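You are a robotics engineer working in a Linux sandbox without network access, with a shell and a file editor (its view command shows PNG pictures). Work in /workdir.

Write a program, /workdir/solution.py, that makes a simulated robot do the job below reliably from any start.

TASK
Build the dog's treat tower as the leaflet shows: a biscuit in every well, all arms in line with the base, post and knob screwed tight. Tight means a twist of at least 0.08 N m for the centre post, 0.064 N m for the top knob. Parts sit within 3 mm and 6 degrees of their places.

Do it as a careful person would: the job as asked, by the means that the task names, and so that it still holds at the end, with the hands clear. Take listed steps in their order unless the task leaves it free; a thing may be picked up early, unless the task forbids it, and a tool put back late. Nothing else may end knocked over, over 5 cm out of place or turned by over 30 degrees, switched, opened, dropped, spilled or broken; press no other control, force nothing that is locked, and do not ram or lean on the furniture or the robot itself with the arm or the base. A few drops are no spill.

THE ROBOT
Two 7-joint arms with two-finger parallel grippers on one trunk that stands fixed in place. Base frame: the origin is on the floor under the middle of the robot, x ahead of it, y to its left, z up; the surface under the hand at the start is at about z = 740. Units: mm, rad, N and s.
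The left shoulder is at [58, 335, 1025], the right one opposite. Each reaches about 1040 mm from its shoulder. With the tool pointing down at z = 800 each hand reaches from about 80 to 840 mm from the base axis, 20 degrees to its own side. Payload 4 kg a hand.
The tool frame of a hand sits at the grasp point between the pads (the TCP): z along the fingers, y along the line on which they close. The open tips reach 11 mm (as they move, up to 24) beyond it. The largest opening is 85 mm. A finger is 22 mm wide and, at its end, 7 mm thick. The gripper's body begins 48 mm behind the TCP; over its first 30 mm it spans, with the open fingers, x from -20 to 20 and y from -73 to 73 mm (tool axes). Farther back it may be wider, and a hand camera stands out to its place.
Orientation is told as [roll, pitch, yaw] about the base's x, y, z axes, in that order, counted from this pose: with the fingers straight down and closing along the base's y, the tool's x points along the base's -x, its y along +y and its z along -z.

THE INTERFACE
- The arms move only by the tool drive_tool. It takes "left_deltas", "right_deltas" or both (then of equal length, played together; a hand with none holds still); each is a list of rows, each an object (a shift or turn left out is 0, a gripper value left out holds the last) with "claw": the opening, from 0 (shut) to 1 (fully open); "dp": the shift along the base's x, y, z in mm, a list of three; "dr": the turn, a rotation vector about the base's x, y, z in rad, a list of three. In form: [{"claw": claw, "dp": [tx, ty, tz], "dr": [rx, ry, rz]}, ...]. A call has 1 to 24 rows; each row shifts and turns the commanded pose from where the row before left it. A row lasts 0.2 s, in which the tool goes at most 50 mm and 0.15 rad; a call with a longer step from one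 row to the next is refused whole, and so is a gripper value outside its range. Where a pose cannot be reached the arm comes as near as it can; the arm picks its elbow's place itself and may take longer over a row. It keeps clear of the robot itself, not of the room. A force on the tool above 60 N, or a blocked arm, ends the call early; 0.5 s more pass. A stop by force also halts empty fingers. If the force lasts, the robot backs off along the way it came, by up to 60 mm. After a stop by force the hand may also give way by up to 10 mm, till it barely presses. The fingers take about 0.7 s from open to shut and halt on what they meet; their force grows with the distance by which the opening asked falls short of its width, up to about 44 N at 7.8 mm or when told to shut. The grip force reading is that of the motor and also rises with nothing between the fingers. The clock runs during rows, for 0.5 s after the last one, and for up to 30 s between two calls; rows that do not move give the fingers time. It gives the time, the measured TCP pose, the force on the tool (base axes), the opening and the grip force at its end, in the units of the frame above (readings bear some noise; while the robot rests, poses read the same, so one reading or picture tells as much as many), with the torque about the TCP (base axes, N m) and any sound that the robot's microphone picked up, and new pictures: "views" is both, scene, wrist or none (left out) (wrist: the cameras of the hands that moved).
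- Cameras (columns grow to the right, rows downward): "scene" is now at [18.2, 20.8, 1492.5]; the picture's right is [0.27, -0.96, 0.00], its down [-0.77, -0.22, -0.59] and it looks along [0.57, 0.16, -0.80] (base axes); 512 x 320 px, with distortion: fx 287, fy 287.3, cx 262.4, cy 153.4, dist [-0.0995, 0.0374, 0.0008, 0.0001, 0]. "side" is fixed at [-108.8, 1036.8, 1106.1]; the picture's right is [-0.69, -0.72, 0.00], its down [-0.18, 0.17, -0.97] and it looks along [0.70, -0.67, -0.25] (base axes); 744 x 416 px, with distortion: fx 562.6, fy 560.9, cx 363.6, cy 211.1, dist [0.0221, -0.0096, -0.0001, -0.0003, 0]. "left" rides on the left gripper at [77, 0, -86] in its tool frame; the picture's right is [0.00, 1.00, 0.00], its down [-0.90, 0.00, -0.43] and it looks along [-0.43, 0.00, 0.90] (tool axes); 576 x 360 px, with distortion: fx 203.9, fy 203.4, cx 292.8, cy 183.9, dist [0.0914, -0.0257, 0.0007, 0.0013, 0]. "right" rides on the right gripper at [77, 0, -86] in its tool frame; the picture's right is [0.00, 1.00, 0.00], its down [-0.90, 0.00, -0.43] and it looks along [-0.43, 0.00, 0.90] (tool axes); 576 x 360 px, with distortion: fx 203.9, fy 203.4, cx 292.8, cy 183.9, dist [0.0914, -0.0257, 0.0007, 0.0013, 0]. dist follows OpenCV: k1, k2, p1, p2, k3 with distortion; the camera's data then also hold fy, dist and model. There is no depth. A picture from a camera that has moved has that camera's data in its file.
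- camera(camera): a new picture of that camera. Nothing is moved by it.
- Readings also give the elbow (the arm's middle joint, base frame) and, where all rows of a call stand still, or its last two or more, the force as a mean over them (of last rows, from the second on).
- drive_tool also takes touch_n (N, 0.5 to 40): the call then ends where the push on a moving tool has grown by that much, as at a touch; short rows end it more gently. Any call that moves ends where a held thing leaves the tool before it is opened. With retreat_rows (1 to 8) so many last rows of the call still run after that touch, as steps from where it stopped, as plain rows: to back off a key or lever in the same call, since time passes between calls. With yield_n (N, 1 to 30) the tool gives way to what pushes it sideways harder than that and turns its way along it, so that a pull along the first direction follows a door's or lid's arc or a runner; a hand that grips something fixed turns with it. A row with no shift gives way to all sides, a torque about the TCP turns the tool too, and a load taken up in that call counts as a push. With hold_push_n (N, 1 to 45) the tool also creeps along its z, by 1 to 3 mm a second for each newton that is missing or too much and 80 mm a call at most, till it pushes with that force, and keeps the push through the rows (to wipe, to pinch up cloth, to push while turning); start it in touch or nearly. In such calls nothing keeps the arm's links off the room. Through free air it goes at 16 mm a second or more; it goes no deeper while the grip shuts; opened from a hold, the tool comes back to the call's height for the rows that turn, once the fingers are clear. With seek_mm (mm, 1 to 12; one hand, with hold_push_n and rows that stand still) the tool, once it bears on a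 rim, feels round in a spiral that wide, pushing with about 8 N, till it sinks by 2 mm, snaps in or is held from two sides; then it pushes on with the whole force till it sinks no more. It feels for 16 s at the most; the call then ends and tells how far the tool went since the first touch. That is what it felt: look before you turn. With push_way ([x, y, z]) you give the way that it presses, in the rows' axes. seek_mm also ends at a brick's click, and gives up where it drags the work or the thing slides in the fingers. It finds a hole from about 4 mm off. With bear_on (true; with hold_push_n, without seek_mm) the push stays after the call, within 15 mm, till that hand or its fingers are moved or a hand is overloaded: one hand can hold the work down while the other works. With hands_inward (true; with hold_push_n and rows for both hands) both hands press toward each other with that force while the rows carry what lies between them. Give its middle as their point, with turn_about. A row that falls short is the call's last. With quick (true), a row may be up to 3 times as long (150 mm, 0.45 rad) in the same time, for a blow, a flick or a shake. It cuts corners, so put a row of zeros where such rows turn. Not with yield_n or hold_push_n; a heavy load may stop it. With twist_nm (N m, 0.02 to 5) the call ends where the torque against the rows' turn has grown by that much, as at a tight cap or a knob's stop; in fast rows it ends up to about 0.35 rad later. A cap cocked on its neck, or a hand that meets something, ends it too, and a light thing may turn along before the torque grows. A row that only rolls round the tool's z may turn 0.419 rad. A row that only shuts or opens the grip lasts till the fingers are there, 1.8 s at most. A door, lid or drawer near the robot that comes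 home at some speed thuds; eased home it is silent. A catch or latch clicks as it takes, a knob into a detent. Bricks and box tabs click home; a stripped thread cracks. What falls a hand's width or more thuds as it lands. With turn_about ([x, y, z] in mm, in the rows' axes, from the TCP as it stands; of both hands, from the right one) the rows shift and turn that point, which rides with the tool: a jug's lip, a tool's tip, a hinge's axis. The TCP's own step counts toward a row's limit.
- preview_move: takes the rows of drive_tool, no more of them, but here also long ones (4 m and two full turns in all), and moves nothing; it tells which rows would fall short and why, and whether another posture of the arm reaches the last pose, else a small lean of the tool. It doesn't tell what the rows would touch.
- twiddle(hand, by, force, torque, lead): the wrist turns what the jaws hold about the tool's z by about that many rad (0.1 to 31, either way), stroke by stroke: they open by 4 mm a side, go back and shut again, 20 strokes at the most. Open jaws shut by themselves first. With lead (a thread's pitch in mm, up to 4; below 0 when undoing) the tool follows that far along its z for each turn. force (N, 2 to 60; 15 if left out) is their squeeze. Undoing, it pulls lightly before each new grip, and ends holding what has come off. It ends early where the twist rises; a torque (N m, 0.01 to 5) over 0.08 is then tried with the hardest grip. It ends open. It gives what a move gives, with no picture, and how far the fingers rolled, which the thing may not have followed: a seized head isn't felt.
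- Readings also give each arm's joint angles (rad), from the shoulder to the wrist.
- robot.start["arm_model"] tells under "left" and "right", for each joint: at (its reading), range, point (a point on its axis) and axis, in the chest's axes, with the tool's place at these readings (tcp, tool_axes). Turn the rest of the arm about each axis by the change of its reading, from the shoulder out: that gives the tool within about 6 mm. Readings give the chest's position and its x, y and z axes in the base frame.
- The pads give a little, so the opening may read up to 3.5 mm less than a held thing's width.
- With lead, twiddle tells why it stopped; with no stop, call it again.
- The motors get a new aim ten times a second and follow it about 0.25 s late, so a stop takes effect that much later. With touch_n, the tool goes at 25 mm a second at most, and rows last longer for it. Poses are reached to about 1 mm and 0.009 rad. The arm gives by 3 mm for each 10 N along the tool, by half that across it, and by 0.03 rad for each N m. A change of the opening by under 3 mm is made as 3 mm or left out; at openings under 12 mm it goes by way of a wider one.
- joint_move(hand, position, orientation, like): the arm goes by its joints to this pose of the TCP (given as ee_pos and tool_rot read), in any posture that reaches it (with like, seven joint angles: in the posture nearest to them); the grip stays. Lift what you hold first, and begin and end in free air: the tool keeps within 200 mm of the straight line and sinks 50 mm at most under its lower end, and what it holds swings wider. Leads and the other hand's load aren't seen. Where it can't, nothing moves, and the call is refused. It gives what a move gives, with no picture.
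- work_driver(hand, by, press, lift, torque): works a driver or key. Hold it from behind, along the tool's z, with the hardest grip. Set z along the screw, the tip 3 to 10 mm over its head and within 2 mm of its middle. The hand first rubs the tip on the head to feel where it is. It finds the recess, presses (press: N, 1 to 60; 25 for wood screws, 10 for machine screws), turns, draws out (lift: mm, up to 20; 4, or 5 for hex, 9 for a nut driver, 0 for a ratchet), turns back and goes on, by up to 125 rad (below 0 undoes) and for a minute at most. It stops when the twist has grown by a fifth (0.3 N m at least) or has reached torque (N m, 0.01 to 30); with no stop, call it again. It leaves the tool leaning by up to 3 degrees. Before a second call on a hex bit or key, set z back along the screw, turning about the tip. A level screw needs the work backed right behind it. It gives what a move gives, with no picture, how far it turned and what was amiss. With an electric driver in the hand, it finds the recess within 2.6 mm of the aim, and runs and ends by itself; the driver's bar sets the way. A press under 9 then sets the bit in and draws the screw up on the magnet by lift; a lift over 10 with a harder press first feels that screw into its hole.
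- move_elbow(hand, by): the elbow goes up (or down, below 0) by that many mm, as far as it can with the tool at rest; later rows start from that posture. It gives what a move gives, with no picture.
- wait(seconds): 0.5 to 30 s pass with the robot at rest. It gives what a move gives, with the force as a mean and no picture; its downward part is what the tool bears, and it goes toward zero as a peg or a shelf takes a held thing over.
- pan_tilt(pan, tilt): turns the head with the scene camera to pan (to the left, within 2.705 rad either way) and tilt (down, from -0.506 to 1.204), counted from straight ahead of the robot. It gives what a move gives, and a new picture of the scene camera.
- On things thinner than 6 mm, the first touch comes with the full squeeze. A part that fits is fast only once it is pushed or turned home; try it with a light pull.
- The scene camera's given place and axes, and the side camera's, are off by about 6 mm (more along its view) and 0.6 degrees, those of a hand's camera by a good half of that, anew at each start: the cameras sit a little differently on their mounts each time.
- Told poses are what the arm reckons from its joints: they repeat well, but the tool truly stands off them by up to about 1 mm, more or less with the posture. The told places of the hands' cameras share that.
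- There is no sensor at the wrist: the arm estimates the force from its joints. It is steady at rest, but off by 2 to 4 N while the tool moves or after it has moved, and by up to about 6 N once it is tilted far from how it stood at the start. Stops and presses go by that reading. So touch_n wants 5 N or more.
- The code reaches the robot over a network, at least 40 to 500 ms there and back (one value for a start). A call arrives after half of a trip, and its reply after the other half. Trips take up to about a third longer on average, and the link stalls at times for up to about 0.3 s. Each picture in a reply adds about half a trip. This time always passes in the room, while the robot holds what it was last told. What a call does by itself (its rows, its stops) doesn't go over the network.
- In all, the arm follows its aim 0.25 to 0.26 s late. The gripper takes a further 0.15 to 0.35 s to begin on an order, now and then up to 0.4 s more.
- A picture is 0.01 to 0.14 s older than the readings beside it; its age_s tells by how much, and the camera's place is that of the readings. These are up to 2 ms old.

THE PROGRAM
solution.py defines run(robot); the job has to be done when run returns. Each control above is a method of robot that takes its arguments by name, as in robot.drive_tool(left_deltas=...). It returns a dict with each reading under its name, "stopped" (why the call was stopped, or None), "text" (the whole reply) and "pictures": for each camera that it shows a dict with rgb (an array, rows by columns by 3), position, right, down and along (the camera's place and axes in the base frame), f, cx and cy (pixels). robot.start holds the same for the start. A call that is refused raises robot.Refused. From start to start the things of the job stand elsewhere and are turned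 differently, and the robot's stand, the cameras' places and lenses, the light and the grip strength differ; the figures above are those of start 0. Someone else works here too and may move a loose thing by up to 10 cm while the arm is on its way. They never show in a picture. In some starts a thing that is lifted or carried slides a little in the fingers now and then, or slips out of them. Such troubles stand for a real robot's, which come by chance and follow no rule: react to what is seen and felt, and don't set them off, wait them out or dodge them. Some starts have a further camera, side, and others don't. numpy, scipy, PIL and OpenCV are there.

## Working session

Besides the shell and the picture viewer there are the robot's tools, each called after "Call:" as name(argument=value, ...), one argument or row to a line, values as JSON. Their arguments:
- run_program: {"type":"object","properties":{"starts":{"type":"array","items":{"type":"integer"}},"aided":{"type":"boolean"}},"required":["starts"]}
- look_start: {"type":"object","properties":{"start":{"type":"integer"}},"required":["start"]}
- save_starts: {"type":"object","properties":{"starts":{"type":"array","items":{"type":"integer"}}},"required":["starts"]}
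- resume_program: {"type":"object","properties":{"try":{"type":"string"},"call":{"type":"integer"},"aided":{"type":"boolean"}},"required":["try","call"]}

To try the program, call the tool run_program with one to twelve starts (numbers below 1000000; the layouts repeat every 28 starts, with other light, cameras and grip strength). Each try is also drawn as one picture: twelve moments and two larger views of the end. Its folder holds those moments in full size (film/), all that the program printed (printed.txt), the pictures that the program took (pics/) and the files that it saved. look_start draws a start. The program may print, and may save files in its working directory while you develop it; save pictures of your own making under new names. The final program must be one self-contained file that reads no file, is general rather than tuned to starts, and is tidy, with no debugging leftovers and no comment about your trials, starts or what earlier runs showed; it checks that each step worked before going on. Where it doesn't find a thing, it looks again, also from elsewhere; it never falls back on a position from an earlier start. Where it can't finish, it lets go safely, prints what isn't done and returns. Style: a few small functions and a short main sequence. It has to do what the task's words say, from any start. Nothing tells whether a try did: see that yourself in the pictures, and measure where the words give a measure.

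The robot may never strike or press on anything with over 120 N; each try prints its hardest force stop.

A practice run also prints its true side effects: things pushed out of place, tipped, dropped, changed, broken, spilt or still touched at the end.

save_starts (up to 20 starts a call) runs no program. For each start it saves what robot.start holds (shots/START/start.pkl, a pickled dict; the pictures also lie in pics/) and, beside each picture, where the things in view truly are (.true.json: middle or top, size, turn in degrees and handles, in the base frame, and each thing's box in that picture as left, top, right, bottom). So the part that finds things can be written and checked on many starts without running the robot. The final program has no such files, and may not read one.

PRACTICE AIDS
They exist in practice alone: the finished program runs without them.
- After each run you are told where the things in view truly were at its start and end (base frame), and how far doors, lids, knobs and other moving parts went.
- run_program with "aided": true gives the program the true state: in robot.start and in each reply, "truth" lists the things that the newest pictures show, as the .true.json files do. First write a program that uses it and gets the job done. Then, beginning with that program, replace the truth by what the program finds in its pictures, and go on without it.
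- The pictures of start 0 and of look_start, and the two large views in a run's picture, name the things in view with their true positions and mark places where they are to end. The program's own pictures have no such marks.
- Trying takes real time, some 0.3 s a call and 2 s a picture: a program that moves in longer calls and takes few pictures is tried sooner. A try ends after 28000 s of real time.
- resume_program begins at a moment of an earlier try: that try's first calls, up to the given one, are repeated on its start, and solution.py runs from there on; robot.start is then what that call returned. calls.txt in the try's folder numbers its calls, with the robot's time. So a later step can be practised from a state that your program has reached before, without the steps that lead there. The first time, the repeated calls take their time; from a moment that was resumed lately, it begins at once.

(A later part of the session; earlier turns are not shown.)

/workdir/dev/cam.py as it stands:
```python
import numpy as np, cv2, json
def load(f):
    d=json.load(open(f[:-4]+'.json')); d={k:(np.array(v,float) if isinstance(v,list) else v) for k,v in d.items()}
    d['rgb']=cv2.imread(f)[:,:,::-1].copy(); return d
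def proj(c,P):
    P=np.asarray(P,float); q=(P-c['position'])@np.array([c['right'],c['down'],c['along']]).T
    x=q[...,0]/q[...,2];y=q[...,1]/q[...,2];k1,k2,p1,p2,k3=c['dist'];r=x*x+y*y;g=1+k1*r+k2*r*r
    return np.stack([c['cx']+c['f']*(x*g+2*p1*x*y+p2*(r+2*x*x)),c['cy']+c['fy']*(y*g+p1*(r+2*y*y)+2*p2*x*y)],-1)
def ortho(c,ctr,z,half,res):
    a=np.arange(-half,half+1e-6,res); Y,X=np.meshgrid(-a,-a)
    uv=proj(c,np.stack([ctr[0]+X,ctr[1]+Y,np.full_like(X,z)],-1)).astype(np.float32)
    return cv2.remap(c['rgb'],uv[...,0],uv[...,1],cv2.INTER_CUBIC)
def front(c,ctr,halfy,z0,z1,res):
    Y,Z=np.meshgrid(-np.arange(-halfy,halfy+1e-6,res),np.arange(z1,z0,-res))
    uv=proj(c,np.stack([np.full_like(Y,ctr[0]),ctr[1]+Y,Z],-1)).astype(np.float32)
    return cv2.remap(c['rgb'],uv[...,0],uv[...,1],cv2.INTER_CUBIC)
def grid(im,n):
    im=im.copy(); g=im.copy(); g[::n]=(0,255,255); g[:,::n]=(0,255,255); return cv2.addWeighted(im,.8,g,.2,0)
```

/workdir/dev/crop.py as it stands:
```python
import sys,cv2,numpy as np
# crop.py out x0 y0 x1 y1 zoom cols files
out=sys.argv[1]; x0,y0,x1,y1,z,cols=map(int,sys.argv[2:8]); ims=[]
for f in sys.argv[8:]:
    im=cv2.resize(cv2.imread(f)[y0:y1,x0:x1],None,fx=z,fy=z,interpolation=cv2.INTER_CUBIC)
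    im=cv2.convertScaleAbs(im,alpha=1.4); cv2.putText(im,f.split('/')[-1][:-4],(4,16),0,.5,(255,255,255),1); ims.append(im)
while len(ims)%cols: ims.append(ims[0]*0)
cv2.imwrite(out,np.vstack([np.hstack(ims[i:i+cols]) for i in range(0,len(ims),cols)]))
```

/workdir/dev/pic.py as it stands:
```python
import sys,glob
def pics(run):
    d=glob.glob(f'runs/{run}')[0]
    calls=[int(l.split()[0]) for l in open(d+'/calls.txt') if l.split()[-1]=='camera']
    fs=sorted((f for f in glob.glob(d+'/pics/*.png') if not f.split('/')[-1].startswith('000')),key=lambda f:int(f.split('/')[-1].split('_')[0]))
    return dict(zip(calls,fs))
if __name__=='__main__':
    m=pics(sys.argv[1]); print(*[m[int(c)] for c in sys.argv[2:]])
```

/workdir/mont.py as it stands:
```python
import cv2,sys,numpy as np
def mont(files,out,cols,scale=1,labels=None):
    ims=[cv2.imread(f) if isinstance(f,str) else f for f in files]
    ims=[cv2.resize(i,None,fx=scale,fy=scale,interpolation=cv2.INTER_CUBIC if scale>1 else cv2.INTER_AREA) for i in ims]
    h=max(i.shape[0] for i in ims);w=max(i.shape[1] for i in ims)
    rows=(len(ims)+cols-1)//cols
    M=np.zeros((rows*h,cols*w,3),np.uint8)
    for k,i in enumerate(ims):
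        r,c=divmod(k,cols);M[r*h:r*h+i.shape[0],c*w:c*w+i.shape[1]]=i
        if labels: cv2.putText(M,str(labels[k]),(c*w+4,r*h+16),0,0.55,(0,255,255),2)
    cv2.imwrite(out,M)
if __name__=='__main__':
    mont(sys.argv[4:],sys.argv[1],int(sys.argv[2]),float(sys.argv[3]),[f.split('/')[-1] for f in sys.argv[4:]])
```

View /workdir/v/a.png

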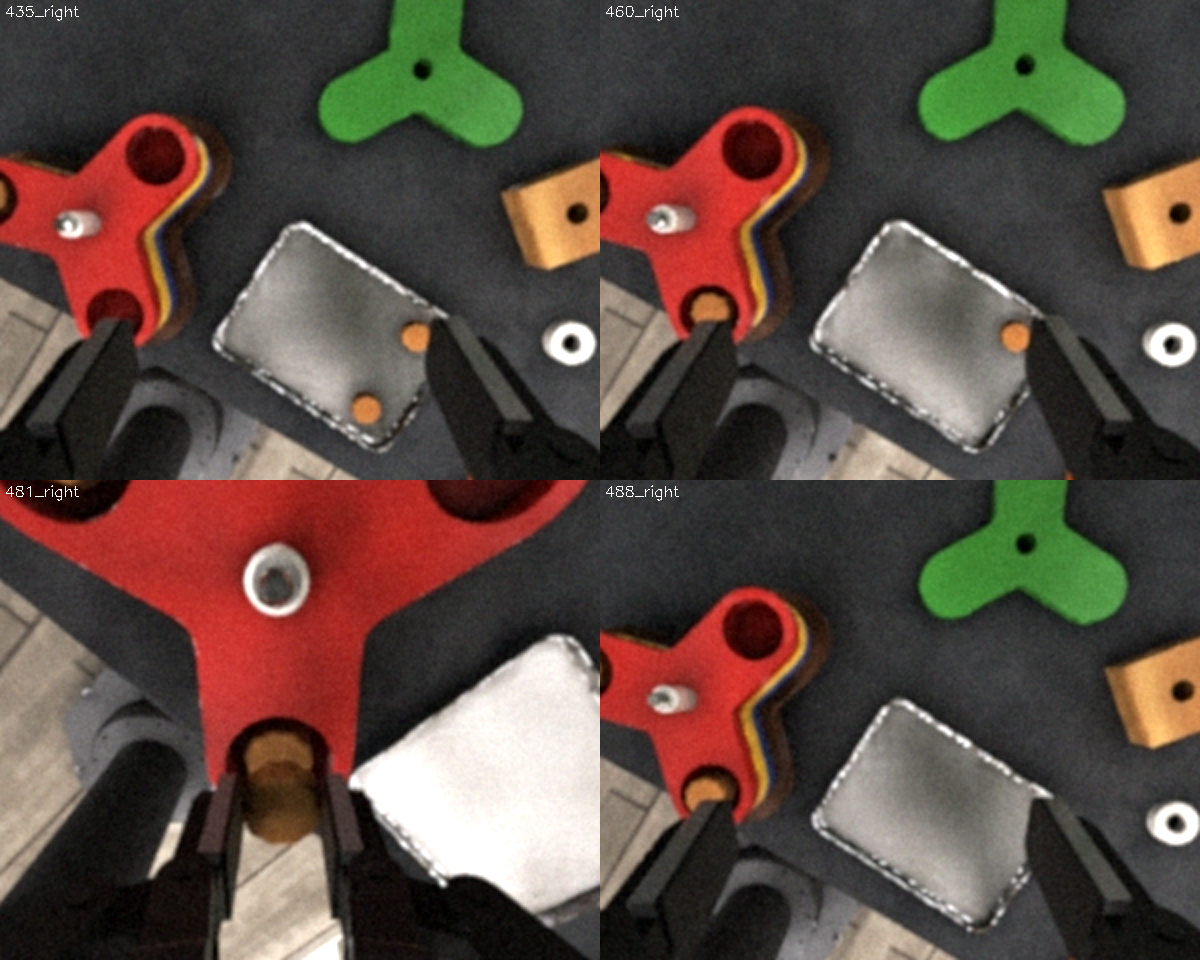

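```bash
cd /workdir && cp solution.py /tmp/sol_021.py && cat > solution.py <<'EOF'
import numpy as np
def run(robot):
    s=robot.start
    for k in s:
        if k.startswith(('right','left')): print(k,s[k])
    print(s['text'][:600])
    d=np.array([615,127,906])-np.array(s['right_ee_pos'])
    print(robot.preview_move(right_deltas=[{"dp":d.tolist()}])['text'][:900])
    print(robot.drive_tool(right_deltas=[{"dp":d.tolist()}])['text'][:1200])
    print({k:[j['range'] for j in v['joints']] if 'joints' in v else v for k,v in s.get('arm_model',{}).items()})
EOF
python3 dev/crop.py v/a.png 0 0 576 360 1 2 $(python3 dev/pic.py 021_start18 470 474) ; sed -n '/putting on the green/,$p' runs/021_start18/log.txt | cut -c1-400 | head -20
```

```text
[447 606] ===== putting on the green cover
[452 613] grasp green cover [ 788. -192. 740.] [-0.78 -2.25 0.35 47.09]
[456 618] hover green cover 0.97 [0.2 0.2 0. ] T[-1.4, -1.3, 0.0] 0.1 0 -0.24
[460 623] grip 54.0 36.1 [ 0.6 -0.6 -0.1]
[463 626] SOUND ['heard: thud']
[463 628] stop stopped in row 5 (right hand): the held thing left the tool; the commanded pose is now the [ 608.3 -136.9 919.4] [ 0.1 -1.7 -0.2] 41.4
[463 628] LOST [ 608. -137. 919.] stopped in row 5 (right hand): the held thing left the tool; the commanded pose is now the measured one a turn about the tool's z of: [4.363, -3.142]
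chest position: [-0.2, -0.1, 1024.7]
chest axes: [[1.0, 0.0, -0.0001], [0.0, 1.0, 0.0], [0.0001, 0.0, 1.0]]
head pan, tilt: [0.098, 0.878]
heard: thud
stopped in row 5 (right hand): the held thing left the tool; the commanded pose is now the measured one
[463 628] TROUBLE the green cover has left the fingers
[467 633] tower 136 [0.7 0. ] 0.003 T[-1.0, -1.6, 0.0] -0.4 0
[467 633] seen green cover 0.0 [0. 0.] 0.0 T[-43.1, 179.7, 78.0] 9.6 0
[470 636] grasp green cover [ 625. -158. 740.] [ 0.37 -2.39 0.35 0.27]
[474 640] hover green cover 0.23 [ 7.8 -0.8 0. ] T[1.1, 0.0, -12.0] 0.1 0 0.7
[474 640] TROUBLE the green cover is not where it was
[479 644] tower 116 [0.6 1.1] 0.0 T[-0.4, -0.5, 0.0] -0.4 0
[479 644] seen green cover 0.0 [0. 0.] 0.0 T[-42.5, 180.8, 78.0] 9.6 0
```

Call:
resume_program(
  try="021_start14",
  call=518,
)

```text
start 14: the program ran to its end; ended at 736 s after 2 calls; force stops 0; side effects: tt knob is still touched; picture: runs/022_start14/film.png
truly, at the start (base frame, mm): puzzle base middle [618.0, 118.0, 755.0], turned -138.0 degrees; blue tier middle [741.0, 592.0, 750.0], turned -54.0 degrees; round biscuit middle [565.0, -81.0, 750.0], turned -88.0 degrees; round biscuit middle [567.0, -137.0, 750.0], turned -71.0 degrees; round biscuit middle [569.0, -193.0, 750.0], turned -54.0 degrees; yellow tier middle [626.0, 373.0, 750.0], turned -86.0 degrees; round biscuit middle [605.0, -79.0, 750.0], turned -48.0 degrees; round biscuit middle [607.0, -135.0, 750.0], turned -31.0 degrees; round biscuit middle [609.0, -191.0, 750.0], turned -14.0 degrees; red tier middle [858.0, 308.0, 750.0], turned 98.0 degrees; round biscuit middle [645.0, -78.0, 750.0], turned -8.0 degrees; round biscuit middle [647.0, -134.0, 750.0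], turned 9.0 degrees; round biscuit middle [649.0, -190.0, 750.0], turned 26.0 degrees; green cover middle [815.0, -117.0, 746.0], turned 176.0 degrees; spacer ring middle [657.0, -296.0, 745.0], turned 101.0 degrees; centre post middle [752.0, -308.0, 795.0], turned -92.0 degrees
truly, at the end (base frame, mm): puzzle base middle [618.0, 120.0, 755.0], turned -140.0 degrees; blue tier middle [612.0, 150.0, 780.0], turned -20.0 degrees; round biscuit middle [650.0, 84.0, 782.0], turned -165.0 degrees; round biscuit middle [650.0, 83.0, 802.0], turned -143.0 degrees; round biscuit middle [649.0, 84.0, 822.0], turned -120.0 degrees; yellow tier middle [618.0, 122.0, 800.0], turned -140.0 degrees; round biscuit middle [629.0, 197.0, 782.0], turned -4.0 degrees; round biscuit middle [629.0, 197.0, 802.0], turned 17.0 degrees; round biscuit middle [628.0, 197.0, 822.0], turned 40.0 degrees; red tier middle [590.0, 131.0, 820.0], turned 100.0 degrees; round biscuit middle [543.0, 123.0, 782.0], turned -24.0 degrees; round biscuit middle [543.0, 122.0, 802.0], turned -1.0 degrees; round biscuit middle [542.0, 123.0, 822.0], turned 22.0 degrees; green cover middle [617.0, 122.0, 836.0], turned -140.0 degrees; spacer ring middle [607.0, 133.0, 847.0], turned 138.0 degrees; centre post middle [607.0, 134.0, 813.0], turned -61.0 degrees
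ock: 735.9
left_ee_pos: [398.0, 443.5, 979.3]
left_tool_rot: [-0.003, 0.347, -2.829]
left_wrist_force: [2.9, 3.0, -0.4]
left_wrist_torque: [-0.51, 0.49, -0.2]
left_grip_width: 85.2
left_grip_force: 0.1
left_joint angles: [-0.784, -0.012, -0.442, 2.173, -0.021, 0.632, 0.042]
left_elbow: [50.1, 328.0, 1445.1]
right_ee_pos: [610.0, 122.2, 907.2]
right_tool_rot: [0.001, 0.007, -2.433]
right_wrist_force: [-1.1, 0.1, -2.3]
right_wrist_torque: [-0.05, -0.19, -0.03]
right_grip_width: 41.5
right_grip_force: 23.4
right_joint angles: [0.696, 1.286, 0.595, 0.03, -0.59, 1.824, 0.028]
right_elbow: [375.0, -75.1, 1139.0]
right hand out of reach, approached as far as the arm can: row 1 (row 1: joint 4 at its end (1 is at the shoulder); short by 7.0 mm and 0.0 rad)
right joints allow a turn about the tool's z of: [3.142, -2.967]
chest position: [0.0, -0.1, 1024.8]
chest axes: [[1.0, 0.0, 0.0], [0.0, 1.0, 0.0], [0.0, 0.0, 1.0]]
head pan, tilt: [0.021, 0.866]
{'left': {'at': [0.04171, 0.31084, -0.58503, 1.40202, 0.17017, 1.47864, 2.52148], 'range': [[-3.05433, 3.05433], [-2.19911, 2.19911], [-3.05433, 3.05433], [0.03491, 2.53073], [-3.05433, 3.05433], [-2.04204, 2.04204], [-3.05433, 3.05433]], 'point': [[60.0, 330.0, -128.4], [60.2, 335.4, 0.0], [124.8, 339.1, 200.3], [185.5, 331.2, 401.7], [350.8, 205.4, 383.7], [436.6, 144.0, 374.0], [436.5, 143.7, 206.5]], 'axis': [[0.0, 0.0, -1.0], [0.0417, 0.9991, 0.0], [0.3056, -0.0127, 0.9521], [0.5601, 0.811, -0.1689], [0.8104, -0.5787, -0.0914], [0.5811, 0.8138, -0.0003], [0.0003, -0.0007, -1.0]], 'slides': [False, False, False, False, False, False, False], 'tcp': [436.6, 143.6, 64.5], 'tool_axes': [[-1.0, 0.0, -0.0003], [0.0, 1.0, -0.0007], [0.0003, -0.0007, -1.0]]}, 'right': {'at': [-0.09215, 0.32463, -0.75398, 1.40883, 0.22009, 1.49191, 2.48762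], 'range': [[-3.05433, 3.05433], [-2.19911, 2.19911], [-3.05433, 3.05433], [0.03491, 2.53073], [-3.05433, 3.05433], [-2.04204, 2.04204], [-3.05433, 3.05433]], 'point': [[60.0, -330.0, -128.4], [59.5, -335.4, 0.0], [125.7, -347.9, 199.4], [188.9, -349.0, 400.2], [350.3, -217.9, 385.6], [434.1, -153.6, 377.5], [434.2, -153.1, 210.0]], 'axis': [[0.0, 0.0, 1.0], [0.092, 0.9958, 0.0], [-0.3176, 0.0293, -0.9478], [-0.5791, 0.7855, 0.2184], [-0.7923, -0.6053, 0.0766], [-0.6071, 0.7946, 0.0006], [-0.0014, -0.0018, 1.0]], 'slides': [False, False, False, False, False, False, False], 'tcp': [434.4, -152.9, 68.0], 'tool_axes': [[-1.0, 0.0016, -0.0014], [0.0016, 1.0, 0.0019], [0.0014, 0.0018, -1.0]]}}
```

```bash
cd /workdir && cp /tmp/sol_021.py solution.py; grep -h '] slide' runs/02[01]*/log.txt; head -8 runs/021_start14/log.txt | cut -c1-200; python3 dev/crop.py v/a.png 0 0 576 360 1 2 $(python3 dev/pic.py 021_start14 20) $(python3 dev/pic.py 021_start18 470 474 482)
```

```text
[20 43] slide [698. -44. 740.] (array([-100.,  40.,  0.]), 0)
[21 39] slide [687. 14. 740.] (array([-80., -20.,  0.]), 0)
[20 36] slide [654. -24. 740.] (array([-60.,  0.,  0.]), 0)
[21 36] slide [623. 91. 740.] (array([-60., -20.,  0.]), 0)
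[20 37] slide [640. 23. 740.] (array([-60.,  0.,  0.]), 0)
[20 34] slide [664. 31. 740.] (array([-80.,  0.,  0.]), -0.25)
[20 34] slide [575. 154. 740.] (array([-60.,  0.,  0.]), -0.25)
[20 35] slide [686. 131. 740.] (array([-120., -20.,  0.]), 0)
[21 37] slide [606. 132. 740.] (array([0., 0., 0.]), 0)
[20 38] slide [621. 168. 740.] (array([-60., -40.,  0.]), -0.25)
[20 37] slide [665. 111. 740.] (array([-140.,  0.,  0.]), 0)
[20 34] slide [651. 22. 740.] (array([-60.,  0.,  0.]), 0)
[20 37] slide [635. 180. 740.] (array([-120., -20.,  0.]), 0)
[39 61] slide [732. -7. 740.] (array([-140.,  40.,  0.]), 0)
[2 7] ===== setting up the base
[18 34] calib [-7.154 6.81 -0.274 0.   0.  -0.001 4.615 3.781 3.269 -0.006 0.007 0.001 -0.087] 0.96 rms 0.44
[21 37] slide [606. 132. 740.] (array([0., 0., 0.]), 0)
[22 40] ===== measuring the base
[39 67] calib [ 0.094 3.157 -0.169 0.   0.  -0.002 -2.35  0.556 -6.663 -0.008 -0.002 0.001 -0.159] 0.96 rms 0.42
[39 67] ===== putting on the centre post
[45 75] grasp centre post [ 753. -308. 744.] [-1.15 -3.1  0.05 99. ]
[49 80] hover centre post 0.89 [-1.2 -0.  0. ] T[0.1, 0.0, 0.0] 0 0.08Traceback (most recent call last):
  File "/workdir/dev/pic.py", line 8, in <module>
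    m=pics(sys.argv[1]); print(*[m[int(c)] for c in sys.argv[2:]])
                                 ~^^^^^^^^
KeyError: 20
```

View /workdir/v/a.png

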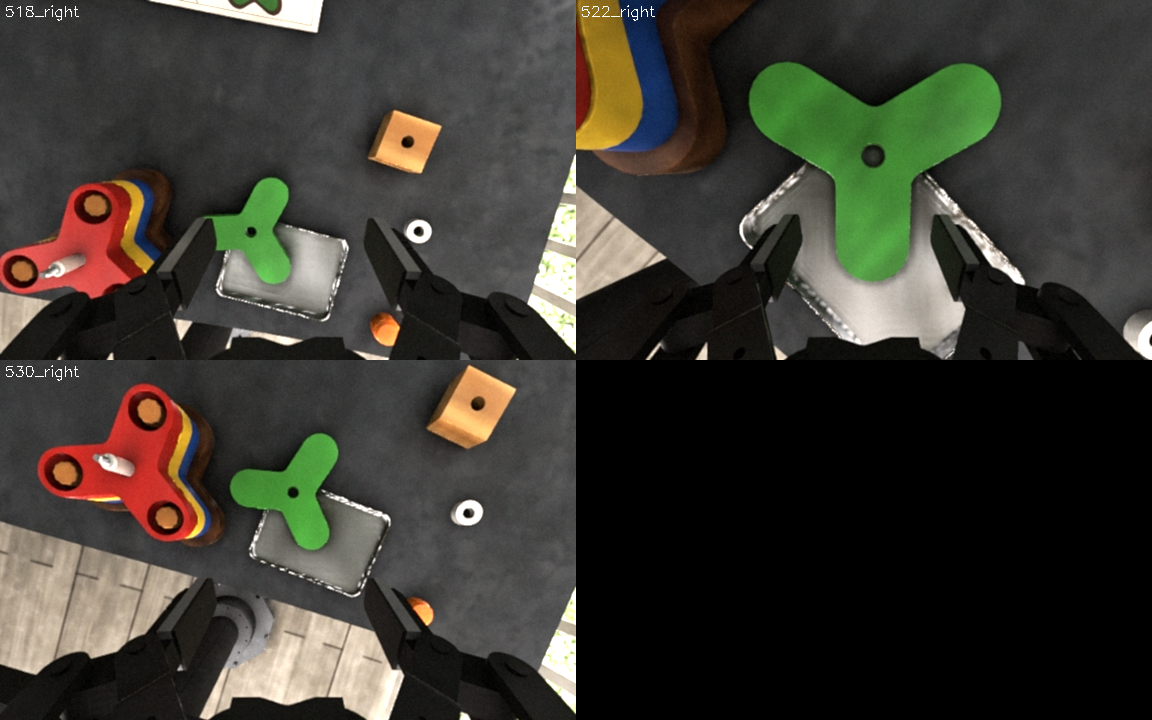

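```bash
cd /workdir && python3 dev/crop.py v/a.png 0 0 576 360 2 1 $(python3 dev/pic.py 021_start14 21); ls dev; sed -n 1,60p dev/vis.py
```

```text
cam.py
col.py
core0.py
core1.py
crop.py
ed.py
layouts.py
pic.py
reg.py
rep.py
slides.py
t1.py
t2.py
t3.py
t30.py
t31.py
t32.py
t33.py
t4.py
t5.py
t6.py
vis.py
import sys,json,glob,numpy as np,cv2,time
sys.path[:0]=['.','dev']
exec(open('src/a_parts.py').read()+open('src/b_vision.py').read())
from cam import load
from mont import mont
def draw(view,items,z=2):
    im=cv2.resize(view.rgb.astype(np.uint8)[:,:,::-1],None,fx=z,fy=z,interpolation=cv2.INTER_CUBIC)
    im=cv2.convertScaleAbs(im,alpha=1.3)
    cs,_=cv2.findContours(cv2.resize((view.free<.5).astype(np.uint8),None,fx=z,fy=z),cv2.RETR_LIST,cv2.CHAIN_APPROX_NONE); cv2.drawContours(im,cs,-1,(255,0,255),1)
    for part,pose in items:
        P,n,f,c=edges(view,part,pose,view.mask(part.colour),2)
        for u,ff,cc in zip(view.project(P),f,c):
            ok=cc>.3 and np.linalg.norm(u-ff)<1.3
            cv2.circle(im,tuple(np.round((u+.5)*z-.5).astype(int).tolist()),0 if z<3 else 1,(255,255,0) if ok else (0,0,255),-1)
    return im
def classes(view):
    out=np.zeros(view.rgb.shape,np.uint8)
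    for k,c in dict(table=(60,60,60),white=(255,255,255),wood=(30,60,120),biscuit=(140,190,240),orange=(0,120,255),yellow=(0,255,255),green=(0,200,0),blue=(255,0,0),red=(0,0,255)).items(): out[view.mask(k)>0]=c
    return out
def truth(s):
    T={}
    for f in glob.glob(f'shots/{s}/pics/*.true.json'):
        for t in json.load(open(f))['things']: T[t['name'],tuple(t['centre'])]=t
    out=[]
    for t in T.values():
        a=np.radians(t['yaw']+90); c=np.array([*t['centre'][:2],t['foot_top_z'][0]])
        if t['size'][0]>100: c=c-unit(a)*(18 if 'base' in t['name'] else 16.5)
        out.append((t['name'],c,a))
    return out
FLAT=(8,8,0,0,0,0.1)
```

View /workdir/v/a.png

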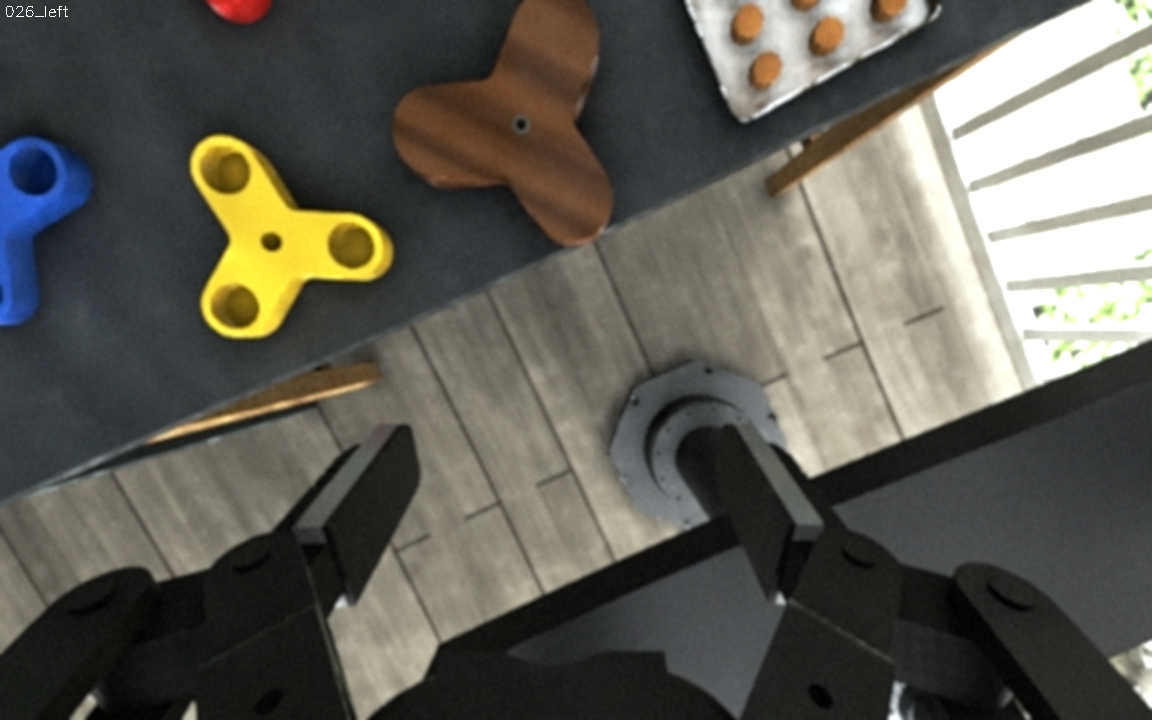

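```bash
cd /workdir && for s in 8 11 13; do grep -B5 -A9 TROUBLE runs/021_start$s/log.txt | cut -c1-150; echo; done; grep -B3 -A3 TROUBLE runs/021_start20/log.txt | cut -c1-200
```

```text
[282 384] grasp biscuit [ 477. -214. 744.] [-1.2 -2.86 0.  14.12]
[282 384] grasp biscuit [ 438. -223. 744.] [-1.2 -2.86 0.  13.92]
[282 384] grasp biscuit [ 529. -259. 744.] [-1.2 -2.98 0.  21.5 ]
[286 388] hover biscuit 0.84 [0.3 0.3 0. ] T[-0.9, -0.5, 0.0] 0 -0.35
[289 392] grip 23.2 0.0 [-0.5 -0.7 -0.3]
[289 392] TROUBLE the fingers have not got the biscuit
[294 398] tower 282 [ 1.2 -1.8] -0.002 T[0.7, -3.5, 0.0] 1.2 0
[294 398] seen biscuit 0.0 [0. 0.] 0.0 T[-1.3, -2.7, 20.0] 0
[297 401] grasp biscuit [ 479. -163. 744.] [-1.2 -2.75 0.  38.79]
[297 401] grasp biscuit [ 437. -223. 744.] [-1.2 -2.86 0.  13.88]
[297 401] grasp biscuit [ 528. -259. 744.] [-1.2 -2.98 0.  21.26]
[301 405] hover biscuit 0.86 [0.8 1.3 0. ] T[-1.2, -0.4, 0.0] 0 -0.21
[304 409] grip 25.6 10.8 [ 0.2 -0.3 -0.5]
[308 415] load biscuit 0.92 [ 0.85 -0.11 -0.82 0.  0.01 0.  -0.26] T[-0.7, -0.6, -1.3] 0
[308 415] tower 307 [-0.6 1.9] 0.004 T[0.2, -1.6, 0.0] 1.4 0

[190 276] ===== putting on the biscuit
[193 280] grasp biscuit [481. -17. 744.] [-1.2 -2.5  0.  15.19]
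[193 280] grasp biscuit [561. -18. 744.] [-1.2 -2.58 0.  13.02]
[193 280] grasp biscuit [521. -74. 744.] [-1.18 -2.83 0.  12.53]
[197 285] hover biscuit 0.93 [ 0.5 -0.4 0. ] T[1.2, 1.3, 0.0] 0 -0.23
[200 289] TROUBLE the fingers met something above the biscuit
[205 294] tower 271 [0.4 0.4] 0.001 T[1.5, 2.8, 0.0] -0.1 0
[205 294] seen biscuit 0.0 [0. 0.] 0.0 T[-97.4, 59.9, 0.0] 0
[208 297] grasp biscuit [562. -18. 744.] [-1.2 -2.58 0.  13.53]
[208 297] grasp biscuit [508. -33. 744.] [-1.1 -1.75 0.  11.84]
[208 297] grasp biscuit [521. -74. 744.] [-0.64 -3.63 0.  7.39]
[212 301] hover biscuit 0.74 [-0.2 0.3 0. ] T[1.5, 1.2, 0.0] 0 -0.08
[215 307] grip 25.5 8.8 [ 0.2 -0.2 -0.4]
[219 314] load biscuit 1.0 [ 1.14 -0.16 -0.15 0.  0.  0.  -0.19] T[0.6, 0.9, 0.1] 0
[219 314] tower 351 [-0.1 -0.5] 0.0 T[1.4, 2.3, 0.0] -0.0 0

[218 314] ===== putting on the biscuit
[221 318] grasp biscuit [584. -66. 744.] [-1.2 -2.67 0.  12.95]
[221 318] grasp biscuit [544. -76. 744.] [-1.2 -2.65 0.  12.6 ]
[221 318] grasp biscuit [ 637. -110. 744.] [-1.2 -2.77 0.  13.81]
[225 323] hover biscuit 0.9 [ 0.6 -0.3 0. ] T[1.1, -0.8, 0.0] 0 -0.21
[227 326] TROUBLE the fingers met something above the biscuit
[232 332] tower 266 [ 0.2 -0.2] 0.001 T[1.1, -1.2, 0.0] 0.4 0
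[232 332] seen biscuit 0.0 [0. 0.] 0.0 T[-101.2, 51.9, 0.0] 0
[235 336] grasp biscuit [544. -76. 744.] [-1.2 -2.65 0.  12.48]
[235 336] grasp biscuit [607. -87. 744.] [-0.41 -1.32 0.  5.5 ]
[235 336] grasp biscuit [ 637. -109. 744.] [-1.05 -3.37 0.  11.14]
[239 342] hover biscuit 1.0 [ 1.2 -0.2 0. ] T[1.5, -1.4, 0.0] 0 -0.25
[242 347] grip 25.1 4.3 [-0.5 -0.2 -1.2]
[246 354] load biscuit 1.0 [ 0.46 -0.23 -0.48 0.  0.  0.  -0.17] T[0.9, -0.7, -0.3] 0
[246 354] tower 366 [0.2 0.2] -0.001 T[1.3, -1.0, 0.0] 0.3 0

[2 7] ===== setting up the base
[18 32] calib [ 0.239 -3.747 -0.534 0.   0.  -0.02 -4.4  7.535 -5.135 0.015 0.013 0.013 1.258] 0.25 rms 0.72
[18 32] TROUBLE the pictures of the base do not agree
[36 58] calib [-2.564 0.688 0.63  0.   0.  -0.007 -0.698 -1.263 5.934 0.003 -0.002 0.007 -0.202] 0.92 rms 0.51
[39 61] slide [732. -7. 740.] (array([-140.,  40.,  0.]), 0)
[39 61] grasp base [732. -7. 740.] [-0.8  2.22 0.35 99. ]
```

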